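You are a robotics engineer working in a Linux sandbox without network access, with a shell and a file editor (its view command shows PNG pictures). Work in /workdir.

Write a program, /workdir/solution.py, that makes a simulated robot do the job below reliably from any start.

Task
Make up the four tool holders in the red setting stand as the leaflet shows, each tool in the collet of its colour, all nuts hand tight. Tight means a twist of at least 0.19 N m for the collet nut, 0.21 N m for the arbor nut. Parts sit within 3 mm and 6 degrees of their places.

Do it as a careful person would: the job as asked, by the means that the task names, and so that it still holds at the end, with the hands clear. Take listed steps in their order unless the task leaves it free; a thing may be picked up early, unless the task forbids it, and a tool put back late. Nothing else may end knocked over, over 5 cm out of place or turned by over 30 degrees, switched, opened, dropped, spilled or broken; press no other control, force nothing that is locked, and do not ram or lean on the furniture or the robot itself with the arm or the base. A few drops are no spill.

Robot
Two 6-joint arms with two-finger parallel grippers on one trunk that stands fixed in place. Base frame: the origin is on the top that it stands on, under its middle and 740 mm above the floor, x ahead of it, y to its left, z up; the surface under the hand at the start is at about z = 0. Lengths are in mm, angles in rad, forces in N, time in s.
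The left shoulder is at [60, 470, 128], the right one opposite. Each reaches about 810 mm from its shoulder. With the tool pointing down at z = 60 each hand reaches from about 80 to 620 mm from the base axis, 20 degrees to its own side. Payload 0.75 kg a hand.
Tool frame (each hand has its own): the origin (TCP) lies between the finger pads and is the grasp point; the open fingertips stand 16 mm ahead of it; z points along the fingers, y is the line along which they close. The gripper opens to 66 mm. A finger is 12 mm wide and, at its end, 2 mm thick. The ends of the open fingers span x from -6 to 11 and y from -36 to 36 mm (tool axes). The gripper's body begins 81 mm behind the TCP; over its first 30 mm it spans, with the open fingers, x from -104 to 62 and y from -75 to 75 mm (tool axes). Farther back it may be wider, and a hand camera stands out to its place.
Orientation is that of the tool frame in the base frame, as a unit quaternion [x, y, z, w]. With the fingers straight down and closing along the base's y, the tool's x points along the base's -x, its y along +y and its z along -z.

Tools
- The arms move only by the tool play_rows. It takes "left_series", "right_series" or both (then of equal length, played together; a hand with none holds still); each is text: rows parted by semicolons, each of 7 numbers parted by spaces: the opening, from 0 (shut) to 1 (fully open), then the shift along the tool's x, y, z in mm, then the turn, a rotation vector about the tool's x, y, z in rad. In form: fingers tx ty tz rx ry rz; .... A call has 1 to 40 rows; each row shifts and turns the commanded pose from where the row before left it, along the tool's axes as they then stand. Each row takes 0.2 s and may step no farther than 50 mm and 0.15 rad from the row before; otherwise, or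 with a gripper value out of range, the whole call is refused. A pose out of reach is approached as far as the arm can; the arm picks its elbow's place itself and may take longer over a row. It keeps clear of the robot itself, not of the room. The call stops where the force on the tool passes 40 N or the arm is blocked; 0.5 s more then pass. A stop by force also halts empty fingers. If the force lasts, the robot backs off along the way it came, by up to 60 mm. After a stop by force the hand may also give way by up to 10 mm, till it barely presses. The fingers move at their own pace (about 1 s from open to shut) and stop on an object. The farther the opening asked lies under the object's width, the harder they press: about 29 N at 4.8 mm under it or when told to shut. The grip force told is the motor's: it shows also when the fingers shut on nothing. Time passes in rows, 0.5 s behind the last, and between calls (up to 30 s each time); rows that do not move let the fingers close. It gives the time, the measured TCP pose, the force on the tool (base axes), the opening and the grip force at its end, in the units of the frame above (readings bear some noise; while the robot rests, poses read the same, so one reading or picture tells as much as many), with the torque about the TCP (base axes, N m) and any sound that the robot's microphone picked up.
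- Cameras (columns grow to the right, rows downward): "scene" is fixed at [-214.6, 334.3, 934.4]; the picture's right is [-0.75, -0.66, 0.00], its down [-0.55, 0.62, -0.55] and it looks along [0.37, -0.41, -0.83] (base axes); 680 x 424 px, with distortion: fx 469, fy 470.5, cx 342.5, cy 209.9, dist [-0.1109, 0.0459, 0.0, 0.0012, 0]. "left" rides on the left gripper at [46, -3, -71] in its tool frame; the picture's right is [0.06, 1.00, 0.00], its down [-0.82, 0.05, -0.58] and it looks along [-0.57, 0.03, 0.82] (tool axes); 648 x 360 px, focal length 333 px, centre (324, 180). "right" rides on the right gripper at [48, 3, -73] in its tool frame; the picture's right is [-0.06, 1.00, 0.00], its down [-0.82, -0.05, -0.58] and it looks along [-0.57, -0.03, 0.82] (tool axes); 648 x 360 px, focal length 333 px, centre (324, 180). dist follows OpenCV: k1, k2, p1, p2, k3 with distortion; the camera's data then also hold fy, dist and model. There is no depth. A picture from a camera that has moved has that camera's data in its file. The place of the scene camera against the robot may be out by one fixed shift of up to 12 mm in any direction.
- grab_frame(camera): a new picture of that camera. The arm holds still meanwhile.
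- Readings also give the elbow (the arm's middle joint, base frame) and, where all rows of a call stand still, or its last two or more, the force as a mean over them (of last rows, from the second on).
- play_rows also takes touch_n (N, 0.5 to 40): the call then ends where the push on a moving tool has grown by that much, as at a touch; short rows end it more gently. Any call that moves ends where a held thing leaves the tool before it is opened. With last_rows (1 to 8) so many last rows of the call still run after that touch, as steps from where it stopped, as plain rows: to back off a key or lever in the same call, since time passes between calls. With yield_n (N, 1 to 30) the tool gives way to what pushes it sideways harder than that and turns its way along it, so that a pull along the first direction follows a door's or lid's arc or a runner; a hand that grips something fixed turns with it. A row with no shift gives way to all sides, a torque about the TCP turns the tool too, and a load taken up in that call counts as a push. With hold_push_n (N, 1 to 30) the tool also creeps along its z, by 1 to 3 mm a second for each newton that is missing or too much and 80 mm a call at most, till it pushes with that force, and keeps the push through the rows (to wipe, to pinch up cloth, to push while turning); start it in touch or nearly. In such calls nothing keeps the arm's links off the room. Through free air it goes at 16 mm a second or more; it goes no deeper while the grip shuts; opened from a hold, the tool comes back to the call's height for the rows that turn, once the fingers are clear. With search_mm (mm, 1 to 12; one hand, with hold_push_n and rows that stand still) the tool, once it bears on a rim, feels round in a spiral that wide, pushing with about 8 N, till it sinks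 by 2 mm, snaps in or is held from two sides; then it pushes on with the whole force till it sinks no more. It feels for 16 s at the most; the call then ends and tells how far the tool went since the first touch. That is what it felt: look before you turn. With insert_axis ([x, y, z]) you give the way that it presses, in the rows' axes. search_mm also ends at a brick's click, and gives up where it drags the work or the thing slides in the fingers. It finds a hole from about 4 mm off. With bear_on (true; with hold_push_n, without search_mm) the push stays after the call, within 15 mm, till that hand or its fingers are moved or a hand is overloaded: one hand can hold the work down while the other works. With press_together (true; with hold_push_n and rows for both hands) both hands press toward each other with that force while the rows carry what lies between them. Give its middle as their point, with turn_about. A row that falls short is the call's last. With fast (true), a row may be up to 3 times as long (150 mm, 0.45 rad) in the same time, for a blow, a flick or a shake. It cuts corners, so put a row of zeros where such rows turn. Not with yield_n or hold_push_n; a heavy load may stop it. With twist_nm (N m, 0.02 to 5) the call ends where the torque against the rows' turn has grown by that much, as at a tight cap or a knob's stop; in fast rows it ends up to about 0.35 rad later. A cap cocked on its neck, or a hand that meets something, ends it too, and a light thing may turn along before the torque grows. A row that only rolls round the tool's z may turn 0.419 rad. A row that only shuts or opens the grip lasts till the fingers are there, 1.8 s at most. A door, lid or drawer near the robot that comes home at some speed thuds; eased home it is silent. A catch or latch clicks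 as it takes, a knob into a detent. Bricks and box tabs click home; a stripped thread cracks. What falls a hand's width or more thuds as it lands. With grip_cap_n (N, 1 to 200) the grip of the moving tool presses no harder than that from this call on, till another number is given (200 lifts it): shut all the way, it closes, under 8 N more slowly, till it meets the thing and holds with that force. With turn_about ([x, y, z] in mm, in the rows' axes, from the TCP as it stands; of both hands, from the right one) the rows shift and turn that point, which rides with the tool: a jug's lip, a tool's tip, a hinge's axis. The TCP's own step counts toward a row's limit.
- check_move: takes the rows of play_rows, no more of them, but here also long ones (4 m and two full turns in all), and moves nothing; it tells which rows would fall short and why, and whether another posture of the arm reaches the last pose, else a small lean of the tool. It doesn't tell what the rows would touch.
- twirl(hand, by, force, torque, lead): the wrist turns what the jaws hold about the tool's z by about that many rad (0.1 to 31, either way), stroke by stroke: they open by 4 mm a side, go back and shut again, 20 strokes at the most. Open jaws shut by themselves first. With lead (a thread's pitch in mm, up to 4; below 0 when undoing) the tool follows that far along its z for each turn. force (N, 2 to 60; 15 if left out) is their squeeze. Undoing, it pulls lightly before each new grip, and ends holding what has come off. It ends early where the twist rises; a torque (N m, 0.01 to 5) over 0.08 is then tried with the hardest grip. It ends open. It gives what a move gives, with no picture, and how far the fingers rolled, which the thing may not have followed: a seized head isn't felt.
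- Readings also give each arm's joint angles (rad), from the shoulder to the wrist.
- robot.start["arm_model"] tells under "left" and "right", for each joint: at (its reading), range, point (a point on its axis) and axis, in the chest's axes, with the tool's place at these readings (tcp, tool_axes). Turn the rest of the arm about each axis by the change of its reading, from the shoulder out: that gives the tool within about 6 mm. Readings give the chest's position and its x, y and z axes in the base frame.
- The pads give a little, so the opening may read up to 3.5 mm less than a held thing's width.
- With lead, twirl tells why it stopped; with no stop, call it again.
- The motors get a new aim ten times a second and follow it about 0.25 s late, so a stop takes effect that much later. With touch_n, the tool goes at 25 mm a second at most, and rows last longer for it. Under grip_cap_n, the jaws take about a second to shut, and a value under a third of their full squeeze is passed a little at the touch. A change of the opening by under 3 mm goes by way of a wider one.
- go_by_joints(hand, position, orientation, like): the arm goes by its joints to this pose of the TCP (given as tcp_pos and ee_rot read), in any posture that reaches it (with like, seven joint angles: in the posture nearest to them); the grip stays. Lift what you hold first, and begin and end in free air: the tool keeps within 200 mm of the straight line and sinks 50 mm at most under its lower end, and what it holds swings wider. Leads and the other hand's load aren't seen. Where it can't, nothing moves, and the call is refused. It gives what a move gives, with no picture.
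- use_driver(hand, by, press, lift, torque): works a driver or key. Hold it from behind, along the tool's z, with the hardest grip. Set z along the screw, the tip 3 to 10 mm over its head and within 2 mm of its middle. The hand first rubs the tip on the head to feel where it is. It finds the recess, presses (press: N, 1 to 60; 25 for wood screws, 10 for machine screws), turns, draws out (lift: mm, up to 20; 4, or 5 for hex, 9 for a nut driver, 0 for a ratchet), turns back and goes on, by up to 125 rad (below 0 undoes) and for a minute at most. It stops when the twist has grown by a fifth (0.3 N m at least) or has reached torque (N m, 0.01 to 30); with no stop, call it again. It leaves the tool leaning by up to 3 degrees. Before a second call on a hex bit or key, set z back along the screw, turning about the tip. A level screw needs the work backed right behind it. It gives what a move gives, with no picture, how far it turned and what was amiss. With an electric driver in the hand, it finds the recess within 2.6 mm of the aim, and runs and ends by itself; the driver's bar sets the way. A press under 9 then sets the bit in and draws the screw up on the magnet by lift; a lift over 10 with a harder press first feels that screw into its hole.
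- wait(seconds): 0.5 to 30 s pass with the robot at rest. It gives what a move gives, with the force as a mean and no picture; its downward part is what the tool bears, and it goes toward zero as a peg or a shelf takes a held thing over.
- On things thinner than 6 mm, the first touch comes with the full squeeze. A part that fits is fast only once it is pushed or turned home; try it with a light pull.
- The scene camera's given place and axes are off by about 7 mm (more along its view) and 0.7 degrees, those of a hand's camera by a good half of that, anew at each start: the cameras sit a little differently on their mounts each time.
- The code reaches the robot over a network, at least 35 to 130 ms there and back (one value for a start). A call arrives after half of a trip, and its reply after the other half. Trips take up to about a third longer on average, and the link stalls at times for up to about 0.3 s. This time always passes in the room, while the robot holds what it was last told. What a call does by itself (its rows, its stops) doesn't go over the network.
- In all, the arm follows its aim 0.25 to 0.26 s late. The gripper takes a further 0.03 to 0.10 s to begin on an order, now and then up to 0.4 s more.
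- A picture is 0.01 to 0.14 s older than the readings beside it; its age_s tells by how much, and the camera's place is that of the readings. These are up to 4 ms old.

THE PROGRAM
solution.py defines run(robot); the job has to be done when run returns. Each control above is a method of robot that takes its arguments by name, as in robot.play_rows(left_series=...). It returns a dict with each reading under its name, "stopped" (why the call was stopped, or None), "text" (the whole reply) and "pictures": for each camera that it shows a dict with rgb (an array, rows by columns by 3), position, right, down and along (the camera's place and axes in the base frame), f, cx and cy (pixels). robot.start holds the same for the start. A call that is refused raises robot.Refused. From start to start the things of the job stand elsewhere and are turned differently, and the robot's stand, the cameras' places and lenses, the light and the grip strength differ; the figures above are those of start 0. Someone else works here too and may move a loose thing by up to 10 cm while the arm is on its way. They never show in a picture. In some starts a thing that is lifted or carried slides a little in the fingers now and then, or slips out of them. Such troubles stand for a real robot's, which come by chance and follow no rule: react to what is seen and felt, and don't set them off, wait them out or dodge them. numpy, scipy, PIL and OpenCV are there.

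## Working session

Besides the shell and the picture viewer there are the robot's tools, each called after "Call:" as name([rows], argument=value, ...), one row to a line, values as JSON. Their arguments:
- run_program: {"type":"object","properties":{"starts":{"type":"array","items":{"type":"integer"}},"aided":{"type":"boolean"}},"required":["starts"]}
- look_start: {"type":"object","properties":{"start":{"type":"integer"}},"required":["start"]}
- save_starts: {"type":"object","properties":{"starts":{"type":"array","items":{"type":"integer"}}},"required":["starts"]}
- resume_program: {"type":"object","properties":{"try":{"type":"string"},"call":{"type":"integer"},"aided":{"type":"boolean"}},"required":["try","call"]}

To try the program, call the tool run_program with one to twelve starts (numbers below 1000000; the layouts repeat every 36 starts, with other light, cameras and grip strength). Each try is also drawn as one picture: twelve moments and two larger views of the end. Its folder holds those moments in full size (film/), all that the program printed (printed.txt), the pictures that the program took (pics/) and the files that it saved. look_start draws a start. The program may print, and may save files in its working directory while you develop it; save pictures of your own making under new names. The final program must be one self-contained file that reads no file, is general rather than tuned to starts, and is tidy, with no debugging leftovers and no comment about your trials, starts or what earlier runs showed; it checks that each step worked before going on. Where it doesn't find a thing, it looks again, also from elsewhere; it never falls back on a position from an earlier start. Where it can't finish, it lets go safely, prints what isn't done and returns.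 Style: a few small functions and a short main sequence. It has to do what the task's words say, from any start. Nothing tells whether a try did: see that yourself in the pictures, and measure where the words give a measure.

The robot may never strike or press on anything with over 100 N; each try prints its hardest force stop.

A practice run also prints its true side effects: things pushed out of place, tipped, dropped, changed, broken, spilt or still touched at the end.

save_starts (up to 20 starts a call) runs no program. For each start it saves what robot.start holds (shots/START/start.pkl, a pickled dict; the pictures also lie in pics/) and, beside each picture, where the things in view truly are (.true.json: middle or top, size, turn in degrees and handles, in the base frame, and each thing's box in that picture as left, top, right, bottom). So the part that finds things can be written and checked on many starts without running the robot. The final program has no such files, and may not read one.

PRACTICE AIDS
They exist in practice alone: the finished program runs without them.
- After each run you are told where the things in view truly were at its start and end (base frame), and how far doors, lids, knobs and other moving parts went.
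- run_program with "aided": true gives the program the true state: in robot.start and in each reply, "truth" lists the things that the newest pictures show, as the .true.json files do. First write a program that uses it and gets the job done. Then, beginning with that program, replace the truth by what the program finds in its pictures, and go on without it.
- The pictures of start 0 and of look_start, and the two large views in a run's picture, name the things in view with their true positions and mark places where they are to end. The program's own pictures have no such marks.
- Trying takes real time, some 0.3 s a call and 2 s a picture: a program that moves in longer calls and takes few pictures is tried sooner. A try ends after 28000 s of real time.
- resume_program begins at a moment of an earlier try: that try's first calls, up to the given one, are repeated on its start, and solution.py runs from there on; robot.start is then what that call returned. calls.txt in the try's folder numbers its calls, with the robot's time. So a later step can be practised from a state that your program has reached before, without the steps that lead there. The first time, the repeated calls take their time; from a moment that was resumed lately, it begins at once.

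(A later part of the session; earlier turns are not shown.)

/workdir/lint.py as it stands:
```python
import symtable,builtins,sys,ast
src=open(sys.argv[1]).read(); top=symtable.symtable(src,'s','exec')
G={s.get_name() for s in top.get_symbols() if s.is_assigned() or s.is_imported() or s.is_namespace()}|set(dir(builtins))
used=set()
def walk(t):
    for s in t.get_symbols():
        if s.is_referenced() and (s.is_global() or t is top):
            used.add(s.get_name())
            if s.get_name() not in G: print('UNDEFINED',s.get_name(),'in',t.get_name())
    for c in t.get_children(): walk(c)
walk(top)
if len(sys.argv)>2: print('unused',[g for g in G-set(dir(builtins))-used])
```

```bash
cd /workdir; wc -l src/*.py; cat build.sh; ls dev tmp | head -150
```

```text
   102 src/a_geometry.py
   239 src/b_solids.py
   224 src/c_vision.py
   221 src/d_arm.py
   186 src/e_room.py
   284 src/f_cell.py
    95 src/g_find.py
   241 src/h_parts.py
   171 src/i_plan.py
   513 src/j_work.py
  2276 total
#!/bin/sh
cd /workdir; cat src/[a-z]_*.py > lib.py; cat lib.py dev/hooks.py "$@" > solution.py; python lint.py solution.py
dev:
common.py
e1.py
e2.py
e3.py
hooks.py
k0.py
r1.py
r10.py
r2.py
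r3.py
r4.py
r5.py
r6.py
r7.py
r8.py
r9.py
v0.py

tmp:
007_start0.pkl
007_start12.pkl
a.png
b.png
cal_007_start0.pkl
cal_007_start12.pkl
cands.pkl
e1.py
e2.py
e3.py
e4.py
e5.py
e6.py
e60.py
e61.py
e62.py
e63.py
e64.py
e65.py
e66.py
f_007_start0.png
f_007_start12.png
fing.pkl
fix_011_start10.pkl
fix_011_start2.pkl
fix_011_start4.pkl
fix_011_start5.pkl
fix_011_start6.pkl
fix_011_start7.pkl
fix_021_start0.pkl
fix_021_start1.pkl
fix_021_start11.pkl
fix_021_start3.pkl
fix_021_start8.pkl
fix_021_start9.pkl
fix_022_start0.pkl
fix_022_start3.pkl
fix_023_start13.pkl
fix_023_start14.pkl
fix_023_start15.pkl
fix_023_start16.pkl
fix_023_start17.pkl
fix_023_start9.pkl
fix_026_start18.pkl
fix_026_start19.pkl
fix_026_start9.pkl
fix_027_start20.pkl
fix_027_start21.pkl
fix_027_start22.pkl
fix_027_start23.pkl
fix_027_start24.pkl
fix_027_start25.pkl
fix_027_start26.pkl
fix_027_start27.pkl
fix_027_start28.pkl
fix_027_start29.pkl
follow.pkl
holder_fit.pkl
holder_set.pkl
holder_views.pkl
o1
o1.txt
o2
o2.txt
p1.txt
p2.txt
src_021
things2_0.pkl
things2_1.pkl
things2_10.pkl
things2_11.pkl
things2_2.pkl
things2_3.pkl
things2_4.pkl
things2_5.pkl
things2_6.pkl
things2_7.pkl
things2_8.pkl
things2_9.pkl
things3_0.pkl
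things3_1.pkl
things3_10.pkl
things3_11.pkl
things3_2.pkl
things3_3.pkl
things3_4.pkl
things3_5.pkl
things3_6.pkl
things3_7.pkl
things3_8.pkl
things3_9.pkl
things_0.pkl
things_1.pkl
things_10.pkl
things_11.pkl
things_2.pkl
things_3.pkl
things_4.pkl
things_5.pkl
things_6.pkl
things_7.pkl
things_8.pkl
things_9.pkl
x
```

```bash
cd /workdir; cat src/a_*.py src/b_*.py src/c_*.py
```

```text
"""Makes up the four tool holders in the red setting stand.

Both arms first calibrate their joints and hand cameras on the stand and survey the table. Each part is then
looked at from close by, carried to its place in the leaflet's order and checked there.
Lengths are in mm, angles in rad. A pose is a 4 x 4 matrix; a part's z runs along its axis, upward when fitted.
"""
from contextlib import suppress
from functools import cached_property

import cv2
import numpy as np
from scipy.optimize import least_squares
from scipy.spatial.transform import Rotation

X, Y, Z = 0, 1, 2
UP = np.array([0.0, 0.0, 1.0])


class Trouble(Exception):
    """A step did not work."""


# ---------------------------------------------------------------- poses

def spin(axis, angle):
    """Pose(s) turned about one axis."""
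    i, j = (axis + 1) % 3, (axis + 2) % 3
    pose = np.zeros(np.shape(angle) + (4, 4))
    pose[..., axis, axis] = pose[..., 3, 3] = 1
    pose[..., i, i] = pose[..., j, j] = np.cos(angle)
    pose[..., j, i] = np.sin(angle)
    pose[..., i, j] = -np.sin(angle)
    return pose


def shift(vector):
    pose = np.tile(np.eye(4), np.shape(vector)[:-1] + (1, 1))
    pose[..., :3, 3] = vector
    return pose


def inverse(pose):
    return np.linalg.inv(pose)


def place(pose):
    return pose[..., :3, 3]


def carried(pose, points):
    """Points of a frame, given in the frame's parent."""
    return points @ np.swapaxes(pose[..., :3, :3], -1, -2) + pose[..., None, :3, 3]


def to_twist(pose):
    """A pose as rotation vector and shift."""
    return np.concatenate([Rotation.from_matrix(pose[..., :3, :3]).as_rotvec(), place(pose)], -1)


def from_twist(twist):
    pose = shift(twist[..., 3:])
    pose[..., :3, :3] = Rotation.from_rotvec(twist[..., :3]).as_matrix()
    return pose


def length(vector):
    return np.linalg.norm(vector, axis=-1)


def unit(vector):
    return vector / (length(vector)[..., None] + 1e-12)


def pointing(point, axis):
    """Pose(s) at a point with z along an axis."""
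    axis = np.asarray(axis, float)
    lean = np.arctan2(length(axis[..., :2]), axis[..., 2])
    return shift(point) @ spin(Z, np.arctan2(axis[..., 1], axis[..., 0])) @ spin(Y, lean)


def grid(*axes):
    """All combinations of the given values, one per row."""
    return np.stack(np.meshgrid(*axes, indexing="ij"), -1).reshape(-1, len(axes)).astype(float)


def span(low, high, step):
    return np.linspace(low, high, int(np.ceil(abs(high - low) / step)) + 1)


def circle(count):
    return np.arange(count) * 2 * np.pi / count


def spread(rows, count):
    """So many of the rows, as far from each other as can be by their first three columns."""
    chosen, distance = [0], length(rows[:, :3] - rows[0, :3])
    while len(chosen) < count:
        chosen.append(distance.argmax())
        distance = np.minimum(distance, length(rows[:, :3] - rows[chosen[-1], :3]))
    return rows[chosen]


# ---------------------------------------------------------------- shapes

# Look of each material: hue and its tolerance (degrees), range of saturation, range of brightness (table = 1).
MATERIALS = {
    "any": (0, 999, -1, 9, -1, 99),
    "steel": (0, 999, -1, 9, -1, 99),
    "dark": (0, 999, -1, 9, -1, 0.55),
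    "white": (0, 999, -1, 0.2, 0.6, 99),
    "red": (4, 14, 0.45, 9, 0.15, 99),
    "wood": (32, 10, 0.22, 0.6, 0.5, 99),
    "yellow": (51, 14, 0.45, 9, 0.45, 99),
    "brass": (40, 15, 0.5, 9, 0.2, 99),
    "green": (115, 45, 0.28, 9, 0.15, 99),
    "teal": (180, 14, 0.25, 9, 0.15, 99),
    "blue": (224, 18, 0.3, 9, 0.15, 99),
}
NAMES = list(MATERIALS)
LOOKS = np.array(list(MATERIALS.values()), np.float32)


class Solid:
    """A turned part. Its outline lists (radius, height, material from there on): outward, up and back in."""

    def __init__(self, *outline):
        self.start = np.array([corner[:2] for corner in outline], float)
        step = np.roll(self.start, -1, 0) - self.start
        self.size = length(step)
        self.way = unit(step)
        self.normal = self.way[:, ::-1] * [1, -1]
        self.offset = (self.normal * self.start).sum(1)
        self.material = np.array([NAMES.index(corner[2]) for corner in outline])
        self.radius, self.top = self.start.max(0)
        self.bottom = self.start[:, 1].min()
        self.middle = (self.top + self.bottom) / 2
        self.bound = np.hypot(self.radius, self.top - self.middle)
        self.skin = self.surface(2.0)

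    def surface(self, step):
        """Points spread over the surface."""
        rings = np.vstack([a + span(0, size, step)[:, None] * way for a, way, size in zip(self.start, self.way, self.size)])
        points = [(r * np.cos(a), r * np.sin(a), h) for r, h in rings for a in circle(int(2 * np.pi * r / step) + 1)]
        return np.array(points)

    def holds(self, points):
        """Whether points lie well inside the material."""
        inside = cv2.erode(cv2.fillPoly(np.zeros((200, 64), np.uint8), [np.round(self.start + [0, 80]).astype(np.int32)], 1), np.ones((5, 5)))
        return inside[np.clip(points[:, Z] + 80.5, 0, 199).astype(int), np.minimum(length(points[:, :2]) + 0.5, 63).astype(int)] > 0

    def cast(self, eye, rays):
        """Distance to the surface along unit rays (infinite for a miss) and the stretch of the outline that is hit."""
        out, up = self.normal.T
        a, b, c = (rays[:, :2] ** 2).sum(1)[:, None], rays[:, :2] @ eye[:2, None], eye[:2] @ eye[:2]
        u, v = self.offset - up * eye[2], up * rays[:, 2:]
        root = out ** 2 * (b * b - a * c) + 2 * b * u * v + a * u * u + c * v * v
        reach = -(out ** 2 * b + u * v + out * np.sqrt(np.abs(root))) / (out ** 2 * a - v * v + 1e-15)
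        r = np.sqrt(np.abs(a * reach ** 2 + 2 * b * reach + c)) - self.start[:, 0]
        h = eye[2] + reach * rays[:, 2:] - self.start[:, 1]
        along = r * self.way[:, 0] + h * self.way[:, 1]
        hit = (root >= -1e-9) & (reach > 0) & (np.abs(r * out + h * up) < 0.01) & (along >= 0) & (along <= self.size)
        reach = np.where(hit, reach, np.inf)
        return reach.min(1), reach.argmin(1)

    def edges(self, eye, step):
        """Points on rims and contours as seen from the eye, their tangents and the two stretches that meet there."""
        points, tangents, stretches = [], [], []
        for i, ((r, h), (out, up), way) in enumerate(zip(self.start, self.normal, self.way)):
            if r > 0:
                a = circle(int(np.clip(2 * np.pi * r / step, 12, 64)))
                points.append(np.c_[r * np.cos(a), r * np.sin(a), h + 0 * a])
                tangents.append(np.c_[-np.sin(a), np.cos(a), 0 * a])
                stretches.append(np.tile([i, (i - 1) % len(self.start)], (len(a), 1)))
            cosine = (self.offset[i] - up * eye[2]) / (out * length(eye[:2]) + 1e-9)
            if out > 0.3 and abs(cosine) < 1:
                count = int(np.clip(self.size[i] / step, 1, 16))
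                line = self.start[i] + (np.arange(count)[:, None] + 0.5) / count * self.size[i] * way
                for a in np.arctan2(eye[1], eye[0]) + np.array([-1, 1]) * np.arccos(cosine):
                    points.append(line[:, [0, 0, 1]] * [np.cos(a), np.sin(a), 1])
                    tangents.append(np.tile(way[[0, 0, 1]] * [np.cos(a), np.sin(a), 1], (count, 1)))
                    stretches.append(np.full((count, 2), i))
        return np.vstack(points), np.vstack(tangents), np.vstack(stretches)


def ring(inner, outer, height, wall, face):
    """A ring; its radii are given at the bottom and at the top."""
    return Solid((inner[0], 0, face), (outer[0], 0, wall), (outer[1], height, face), (inner[1], height, wall))


def holder(*nose):
    """A steep-taper holder; its origin lies on the face of the flange that rests on the pot."""
    return Solid((0, -70, "steel"), (4, -70, "steel"), (5.5, -67, "steel"), (5.5, -63, "steel"), (3.5, -61, "steel"),
                 (3.5, -53, "steel"), (8, -53, "steel"), (16.1, 0, "dark"), (22.75, 0, "dark"), (22.75, 19.9, "dark"),
                 *[(r, h, "steel") for r, h in nose])


def collet(bore, colour):
    return Solid((bore, 0, "steel"), (9.3, 0, "steel"), (12.3, 21, colour), (12.5, 21, colour), (12.5, 30.8, colour),
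                 (9.8, 30.8, colour), (9.5, 33.8, colour), (bore + 1.1, 33.8, colour), (bore, 32.5, colour), (bore, 21, "steel"))


BAND = 43.5, 51.3


def cutter(radius, height, colour, flutes="steel"):
    """A cutter: its shank, a coloured band and the flutes."""
    return Solid((0, 0, "steel"), (radius, 0, "steel"), (radius, BAND[0], colour), (radius, BAND[1], "steel"),
                 (radius, 53, flutes), (radius, height, "steel"), (0, height, "steel"))


def socket(radius):
    """The wood around a hole in the board, made for a cutter of some radius."""
    return ring((radius + 0.7,) * 2, (20, 20), 16, "any", "any")


POT = Solid((8, 13, "red"), (26.66, 13, "red"), (26.66, 83.4, "red"), (26.06, 84, "red"), (17.08, 84, "red"))
POT_PITCH = 85.0
CHUCK = holder((16, 19.9), (16, 43.5), (15.55, 55.5), (13.55, 55.5), (9.7, 34.2), (0, 34.2))
ARBOR = holder((17.9, 19.9), (17.9, 34.2), (8, 34.2), (8, 71.6), (5.8, 71.6), (5.8, 83.3), (0, 83.3))
COLLET_NUT = Solid((16, 0, "dark"), (21.25, 0, "dark"), (21.25, 16, "dark"), (19.6, 17.7, "dark"), (19.15, 21.6, "dark"),
                   (11, 21.6, "dark"), (11, 16.3, "dark"), (16, 16.3, "dark"))
BRUSH = Solid((9.05, 0, "steel"), (15.5, 0, "teal"), (27.3, 0.5, "any"), (27.4, 12.5, "teal"), (15.5, 14.2, "steel"), (9.1, 14.2, "steel"))
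RACK_POT = Solid((8, 10, "any"), (26.5, 10, "any"), (26.5, 80, "white"), (17.3, 80, "any"))
RACK_PITCH = 90.0


class Kind:
    """A kind of part. Its mark is the material that it is sought by; the mark's middle lies at some height of its axis."""

    def __init__(self, name, solid, count, mark, mark_height):
        self.name, self.solid, self.count, self.mark, self.mark_height = name, solid, count, mark, mark_height
        self.edge_points, self.tangents, self.face_points, self.signs = map(np.float32, zip(*map(self.aspect, span(0.02, 3.12, 0.2))))

    def aspect(self, lean, count=40):
        """The part as seen at an angle to its axis: edge points, their tangents, and points on (+) and off (-) its mark."""
        eye = np.array([300 * np.sin(lean), 0, 300 * np.cos(lean) + self.mark_height])
        points, tangents, _ = self.solid.edges(eye, 3.0)
        seen = self.solid.cast(eye, unit(points - eye))[0] > length(points - eye) - 1.5
        edges = spread(np.c_[points, tangents][seen], count)
        faces = np.vstack([self.solid.skin, self.solid.skin * [1.3, 1.3, 1]])
        reach, stretch = self.solid.cast(eye, unit(faces - eye))
        seen = reach > length(faces - eye) - 1
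        marked = np.isfinite(reach) & (self.solid.material[stretch] == NAMES.index(self.mark))
        on = faces[seen & marked] if np.any(seen & marked) else self.mark_height * UP[None]
        faces = np.vstack([spread(on, 12), spread(faces[seen & ~marked], 12)])
        return edges[:, :3] - self.mark_height * UP, edges[:, 3:], faces - self.mark_height * UP, np.repeat([1 / 12, -1 / 12], 12)


KINDS = {kind.name: kind for kind in [
    Kind("brush", BRUSH, 1, "teal", 12),
    Kind("arbor nut", ring((7.2, 6.35), (15.2, 15.55), 13.8, "red", "red"), 1, "red", 10),
    Kind("yellow collet", collet(4.3, "yellow"), 1, "yellow", 28),
    Kind("blue collet", collet(5.3, "blue"), 1, "blue", 28),
    Kind("green collet", collet(6.3, "green"), 1, "green", 28),
    Kind("collet nut", COLLET_NUT, 3, "dark", 14),
    Kind("washer", ring((8.6, 8.3), (17.7, 17.9), 9, "steel", "white"), 1, "white", 8),
    Kind("spacer", ring((8.7, 9.1), (15.05, 14.6), 15.9, "brass", "steel"), 1, "brass", 10),
    Kind("reamer", cutter(5, 100, "blue"), 1, "blue", 47),
    Kind("end mill", cutter(6, 83, "green"), 1, "green", 47),
    Kind("drill", cutter(4, 95, "yellow", "brass"), 1, "yellow", 47),
    Kind("arbor", ARBOR, 1, "dark", 10),
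    Kind("chuck", CHUCK, 3, "dark", 10),
]}
HOLDERS, NUTS = ("chuck", "arbor"), ("collet nut", "arbor nut")
EITHER_WAY_UP = ("spacer", "brush", "washer", "arbor nut")
COLLETS, CUTTERS = ("yellow collet", "blue collet", "green collet"), ("drill", "reamer", "end mill")

# Heights of the parts' origins over the table: when fitted, and when the fingers let go of them or begin to screw.
SEATED = {**dict.fromkeys(HOLDERS, 84), **dict.fromkeys(COLLETS + CUTTERS, 118),
          "collet nut": 131, "spacer": 118, "brush": 134, "washer": 148, "arbor nut": 157}
LET_GO = {**SEATED, **dict.fromkeys(HOLDERS, 99), **dict.fromkeys(COLLETS, 125), "collet nut": 137, "arbor nut": 165}
KEY_HEIGHT = 7.0
WEIGHTS = {"chuck": 5.5, "arbor": 6.0, "collet nut": 1.2}


class Thing:
    """A solid at a pose. A part notes whether it is fitted and turned home, a nut also the turns that it is wound on."""

    def __init__(self, name, solid, pose):
        self.name, self.solid, self.pose = name, solid, pose
        self.fitted = self.turned = False
        self.wound = 0.0

    @property
    def centre(self):
        return place(self.pose) + self.solid.middle * self.axis

    @property
    def axis(self):
        return self.pose[:3, Z]

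    def at(self, pose):
        return Thing(self.name, self.solid, pose)

    def skin(self):
        return carried(self.pose, self.solid.skin)

    def top(self):
        return self.skin()[:, Z].max()

    def underside(self):
        return self.skin()[:, Z].min()

    @property
    def mark(self):
        return place(self.pose) + KINDS[self.name].mark_height * self.axis

    @property
    def foot(self):
        """The point of the axis that enters first."""
        return place(self.pose) + self.solid.bottom * self.axis


def overlap(thing, others):
    """Whether a thing takes up room that another one has."""
    for other in others:
        if length(other.centre - thing.centre) < thing.solid.bound + other.solid.bound:
            between = inverse(other.pose) @ thing.pose
            inside = other.solid.holds(carried(between, thing.solid.skin)), thing.solid.holds(carried(inverse(between), other.solid.skin))
            alike = other.solid is thing.solid or other.name in HOLDERS and thing.name in HOLDERS
            if max(map(np.mean, inside)) > 0.08 or alike and length(other.centre - thing.centre) < max(15, 1.2 * thing.solid.radius):
                return True
    return False


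def first_hits(things, eye, rays):
    """For each ray: distance, number of the thing (-1 for none), stretch and material of the first surface."""
    reach = np.full(len(rays), np.inf)
    which, stretch, material = np.full(len(rays), -1), np.full(len(rays), -1), np.zeros(len(rays), int)
    for number, thing in enumerate(things):
        offset = thing.centre - eye
        near = np.flatnonzero(offset @ offset - np.maximum(rays @ offset, 0) ** 2 < thing.solid.bound ** 2)
        if len(near):
            turn = thing.pose[:3, :3]
            distance, hit = thing.solid.cast((eye - place(thing.pose)) @ turn, rays[near] @ turn)
            nearer = distance < reach[near]
            near, hit = near[nearer], hit[nearer]
            reach[near], which[near], stretch[near], material[near] = distance[nearer], number, hit, thing.solid.material[hit]
    return reach, which, stretch, material


# ---------------------------------------------------------------- pictures

WIDTH, HEIGHT = 648, 360
# Outline of a finger as its camera sees it: tool x, y beyond half the opening, z.
FINGER_OUTLINE = np.array([[18.5, 27.8, -40], [8.2, 0.3, 16], [-1.5, -0.3, 16], [-21.2, 4.4, -50]])


# Plans of the table have rows along x and columns along y.
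PLAN_CORNER, PLAN_SHAPE, PLAN_CELL = np.array([-120.0, -860.0]), (440, 820), 2.0


def plan_cells(points):
    index = np.clip(np.round((points[..., :2] - PLAN_CORNER) / PLAN_CELL), 0, np.array(PLAN_SHAPE) - 1).astype(int)
    return index[..., 0], index[..., 1]


def plan_points(marked, height):
    """The marked cells of a plan as points on a level."""
    cells = np.argwhere(marked)
    return np.c_[cells * PLAN_CELL + PLAN_CORNER, np.full(len(cells), height)]


def likeness(hsv, material):
    """How well colours fit materials (by number), from 0 to 1."""
    hue, tolerance, pale, rich, dim, bright = np.moveaxis(LOOKS[material], -1, 0)
    h, s, v = np.moveaxis(hsv, -1, 0)
    margin = np.minimum((tolerance - np.abs((h - hue + 180) % 360 - 180)) / 8, np.minimum(s - pale, rich - s) / 0.2)
    return np.clip(0.5 + np.minimum(margin, np.minimum(v - dim, bright - v) / 0.2), 0, 1)


def sample(image, pixels):
    """Values of a picture between its pixels; these come as a table of rows and columns."""
    return cv2.remap(image, pixels.astype(np.float32), None, cv2.INTER_LINEAR, borderMode=cv2.BORDER_REPLICATE)


class View:
    """A hand camera's picture. Its pose follows the arm's calibration."""

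    def __init__(self, arm, rgb, reading, gap):
        self.arm, self.rgb, self.reading, self.gap = arm, rgb, reading, gap
        self.update()

    def update(self):
        self.tool = self.arm.tool_at(self.reading + self.arm.offsets)
        self.pose = self.tool @ self.arm.mount
        self.eye = place(self.pose)
        self.free = self.arm.lens.between_fingers(self.arm.mount, self.gap)

    def project(self, points):
        return self.arm.lens.project((points - self.eye) @ self.pose[:3, :3])

    def rays(self, pixels):
        return self.arm.lens.rays(pixels) @ self.pose[:3, :3].T

    def on_level(self, pixels, height):
        rays = self.rays(pixels)
        return self.eye + rays * ((height - self.eye[Z]) / np.minimum(rays[..., 2:], -0.01))

    def shows(self, pixels):
        return lookup(self.free, pixels)

    def hsv(self, colours):
        return cv2.cvtColor((colours / self.arm.lens.grey).astype(np.float32), cv2.COLOR_RGB2HSV)

    def mask(self, material):
        return likeness(self.hsv(self.rgb), NAMES.index(material))

    @cached_property
    def grain(self):
        """For each pixel the direction across the edges near it, as a doubled angle."""
        image = np.sqrt(cv2.GaussianBlur(self.rgb, (0, 0), 0.7) / self.arm.lens.grey).astype(np.float32)
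        dx, dy = cv2.Sobel(image, -1, 1, 0, scale=1 / 8), cv2.Sobel(image, -1, 0, 1, scale=1 / 8)
        energy = (dx * dx + dy * dy).sum(2, keepdims=True) + 0.03 ** 2
        return self.softened(np.dstack([(dx * dx - dy * dy).sum(2), 2 * (dx * dy).sum(2)]) / energy)

    def softened(self, image):
        return np.atleast_3d(cv2.GaussianBlur(image.astype(np.float32), (0, 0), 1.2)) * self.free[..., None]

    def plan(self, image, height):
        """A picture of this view, laid onto a level; zero where it is not seen or too far off."""
        lens = self.arm.lens
        level = np.array([[0, PLAN_CELL, PLAN_CORNER[X]], [PLAN_CELL, 0, PLAN_CORNER[Y]], [0, 0, height], [0, 0, 1]])
        onto = np.array([[lens.focal, 0, lens.centre[0]], [0, lens.focal, lens.centre[1]], [0, 0, 1]]) @ inverse(self.pose)[:3] @ level
        plan = cv2.warpPerspective(image.astype(np.float32), onto, PLAN_SHAPE[::-1], flags=cv2.INTER_LINEAR | cv2.WARP_INVERSE_MAP)
        rows, columns = np.ogrid[:PLAN_SHAPE[0], :PLAN_SHAPE[1]]
        below = (self.eye[:2] - PLAN_CORNER) / PLAN_CELL
        near = (rows - below[X]) ** 2 + (columns - below[Y]) ** 2 < (1.6 * (self.eye[Z] - height) / PLAN_CELL) ** 2
        return plan * (near & (onto[2, 0] * columns + onto[2, 1] * rows + onto[2, 2] > 0))


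def lookup(mask, pixels):
    """A picture mask at pixels; those outside take the values of its border."""
    column, row = np.moveaxis(np.clip(np.round(pixels), 0, [WIDTH - 1, HEIGHT - 1]).astype(int), -1, 0)
    return mask[row, column]


class Lens:
    def __init__(self, picture):
        self.focal = picture["f"]
        self.centre = np.array([picture["cx"], picture["cy"]]) - 0.5
        self.grey = np.full(3, 170.0)

    def project(self, points):
        depth = points[..., 2:]
        return np.where(depth > 5, points[..., :2] / np.maximum(depth, 5) * self.focal + self.centre, -1e4)

    def rays(self, pixels):
        flat = (pixels - self.centre) / self.focal
        return unit(np.concatenate([flat, np.ones_like(flat[..., :1])], -1))

    def finger_corners(self, mount, gap, side):
        return self.project(carried(inverse(mount), (FINGER_OUTLINE + [0, gap / 2, 0]) * [1, side, 1]))

    def between_fingers(self, mount, gap):
        """The part of the picture that the fingers leave free."""
        free = np.zeros((HEIGHT, WIDTH), np.uint8)
        free[3:-3, 3:-3] = 1
        for side in (-1, 1):
            outer, upper, lower, inner = self.finger_corners(mount, gap, side)
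            wedge = np.array([upper + 900 * unit(outer - upper), upper, lower, lower + 900 * unit(inner - lower)], np.int32)
            cv2.fillPoly(free, [wedge], 0)
            cv2.polylines(free, [wedge], True, 0, 9)
        return free.astype(bool)

    def balance(self, views):
        """Takes the table's grey as the measure of colour and brightness."""
        colours = np.vstack([view.rgb[::4, ::4][view.free[::4, ::4]] for view in views]).astype(float)
        plain = colours[(np.ptp(colours, axis=1) < 0.25 * colours.max(1)) & (colours.max(1) > 70)]
        self.grey = np.median(plain, axis=0)


def visible_edges(view, things, others):
    """Edge points of the things in a view, a step across each (a pixel, or more from close by) and the materials on either side."""
    points, tangents, stretches, owners = [], [], [], []
    for number, thing in enumerate(things):
        eye = carried(inverse(thing.pose), view.eye[None])[0]
        p, t, s = thing.solid.edges(eye, 4 * max(110, length(thing.centre - view.eye)) / view.arm.lens.focal)
        points.append(carried(thing.pose, p))
        tangents.append(t @ thing.pose[:3, :3].T)
        stretches.append(s)
        owners.append(np.full(len(p), number))
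    points, tangents, stretches, owners = map(np.concatenate, (points, tangents, stretches, owners))
    pixels = view.project(points)
    across = unit(view.project(points + 0.1 * tangents) - pixels)[:, ::-1] * [1, -1]
    across *= np.maximum(1, 110 / length(points - view.eye))[:, None]
    shown = view.shows(pixels)
    points, stretches, owners, pixels, across = (a[shown] for a in (points, stretches, owners, pixels, across))
    beside = pixels + np.array([-2.2, -0.3, 0.3, 2.2])[:, None, None] * across
    _, which, stretch, material = (a.reshape(4, -1) for a in first_hits(things + others, view.eye, view.rays(beside).reshape(-1, 3)))
    face = which * 100 + stretch
    borders = ((which[1:3] == owners) & (stretch[1:3, :, None] == stretches).any(2)).any(0) & (face[1] != face[2])
    outline = (which[1] != which[2]) | (material[1] != material[2])
    wide = (face[0] == face[1]) & (face[2] == face[3])
    keep = borders & (wide | outline & (material[0] == material[1]) & (material[2] == material[3]))
    return points[keep], across[keep], material[[0, 3]].T[keep]


def find_edges(view, pixels, across, materials, window):
    """Seeks the picture's edge across each expected one: how far off it lies (pixels) and how sure it is (0 to 1)."""
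    steps = np.arange(-window - 2.5, window + 2.6, 0.5)
    line = pixels[:, None] + steps[:, None] * across[:, None]
    along = across[:, None, ::-1] * [1, -1]
    colours = sum(sample(view.rgb, line + k * along).astype(np.float32) for k in (-1, 0, 1)) / 3
    slope = length(colours[:, 2:] - colours[:, :-2]) / view.arm.lens.grey.mean()
    before, peak, after = slope[:, 2:-4], slope[:, 3:-3], slope[:, 4:-2]
    hsv = view.hsv(colours)
    first, second = likeness(hsv, materials[:, :1]), likeness(hsv, materials[:, 1:])
    distinct = (materials > NAMES.index("steel")) & (materials[:, :1] != materials[:, 1:])
    sure = peak ** 2 / (peak ** 2 + 0.08 ** 2) * (peak >= before) * (peak >= after) * view.shows(line[:, 4:-4])
    sure *= first[:, :-8] * second[:, 8:] * (1 - 0.7 * distinct[:, :1] * first[:, 8:]) * (1 - 0.7 * distinct[:, 1:] * second[:, :-8])
    best = np.arange(len(pixels)), (sure * peak ** 0.3 * np.exp(-0.5 * (steps[4:-4] / window) ** 2)).argmax(1)
    fine = 0.25 * (after - before)[best] / np.maximum(2 * peak - before - after, 1e-6)[best]
    return steps[4:-4][best[1]] + np.clip(fine, -0.25, 0.25), sure[best]


def edge_equations(view, pose, points, across):
    """Pixel positions of points fixed to a pose, and how these move across their edges with the pose's twist."""
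    seen = carried(inverse(view.pose) @ pose, points)
    pixels = view.arm.lens.project(seen)
    pull = np.c_[across, -(across * seen[:, :2]).sum(1) / seen[:, 2]] * view.arm.lens.focal / seen[:, 2:]
    pull = pull @ view.pose[:3, :3].T @ pose[:3, :3]
    return pixels, np.c_[np.cross(points, pull), pull]


def fit_edges(views, things, others, pose, doubt, windows):
    """Moves things, as one body with the given pose, onto their edges in the views.

    The doubt is the covariance of the pose's twist. Returns the new pose, the information that the pictures give
    on it and the share of the expected edges that was found.
    """
    guess, prior = pose, np.linalg.inv(doubt)
    information, share = np.zeros((6, 6)), 0.0
    for window in windows:
        moved = [thing.at(pose @ inverse(guess) @ thing.pose) for thing in things]
        found = []
        for view in views:
            points, across, materials = visible_edges(view, moved, others)
            if len(points):
                pixels = view.project(points)
                off, sure = find_edges(view, pixels, across, materials, window)
                found.append((view, carried(inverse(pose), points), across / length(across)[:, None] ** 2, pixels + off[:, None] * across, sure))
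        if sum(len(entry[1]) for entry in found) < 10:
            return guess, np.zeros((6, 6)), 0.0
        for step in range(4):
            misses, slopes = [], []
            for view, points, across, goal, _ in found:
                pixels, slope = edge_equations(view, pose, points, across)
                misses.append(((goal - pixels) * across).sum(1))
                slopes.append(slope)
            miss, slope, sure = np.concatenate(misses), np.vstack(slopes), np.concatenate([entry[4] for entry in found])
            scale = max(0.5, window / (1 + 1.5 * step))
            weight = sure / (1 + (miss / scale) ** 2) ** 2 / (1 + scale) ** 2
            information = slope.T @ (slope * weight[:, None])
            pull = slope.T @ (weight * miss) - prior @ to_twist(inverse(guess) @ pose)
            pose = pose @ from_twist(np.linalg.solve(information + prior, pull))
        share = np.mean(sure * (np.abs(miss) < 1.2))
    return pose, information, share


def doubt_of(turn, move):
    """Covariance of a twist from the standard errors of its turn and its shift."""
    return np.diag(np.r_[np.broadcast_to(turn, 3), np.broadcast_to(move, 3)].astype(float) ** 2)
```

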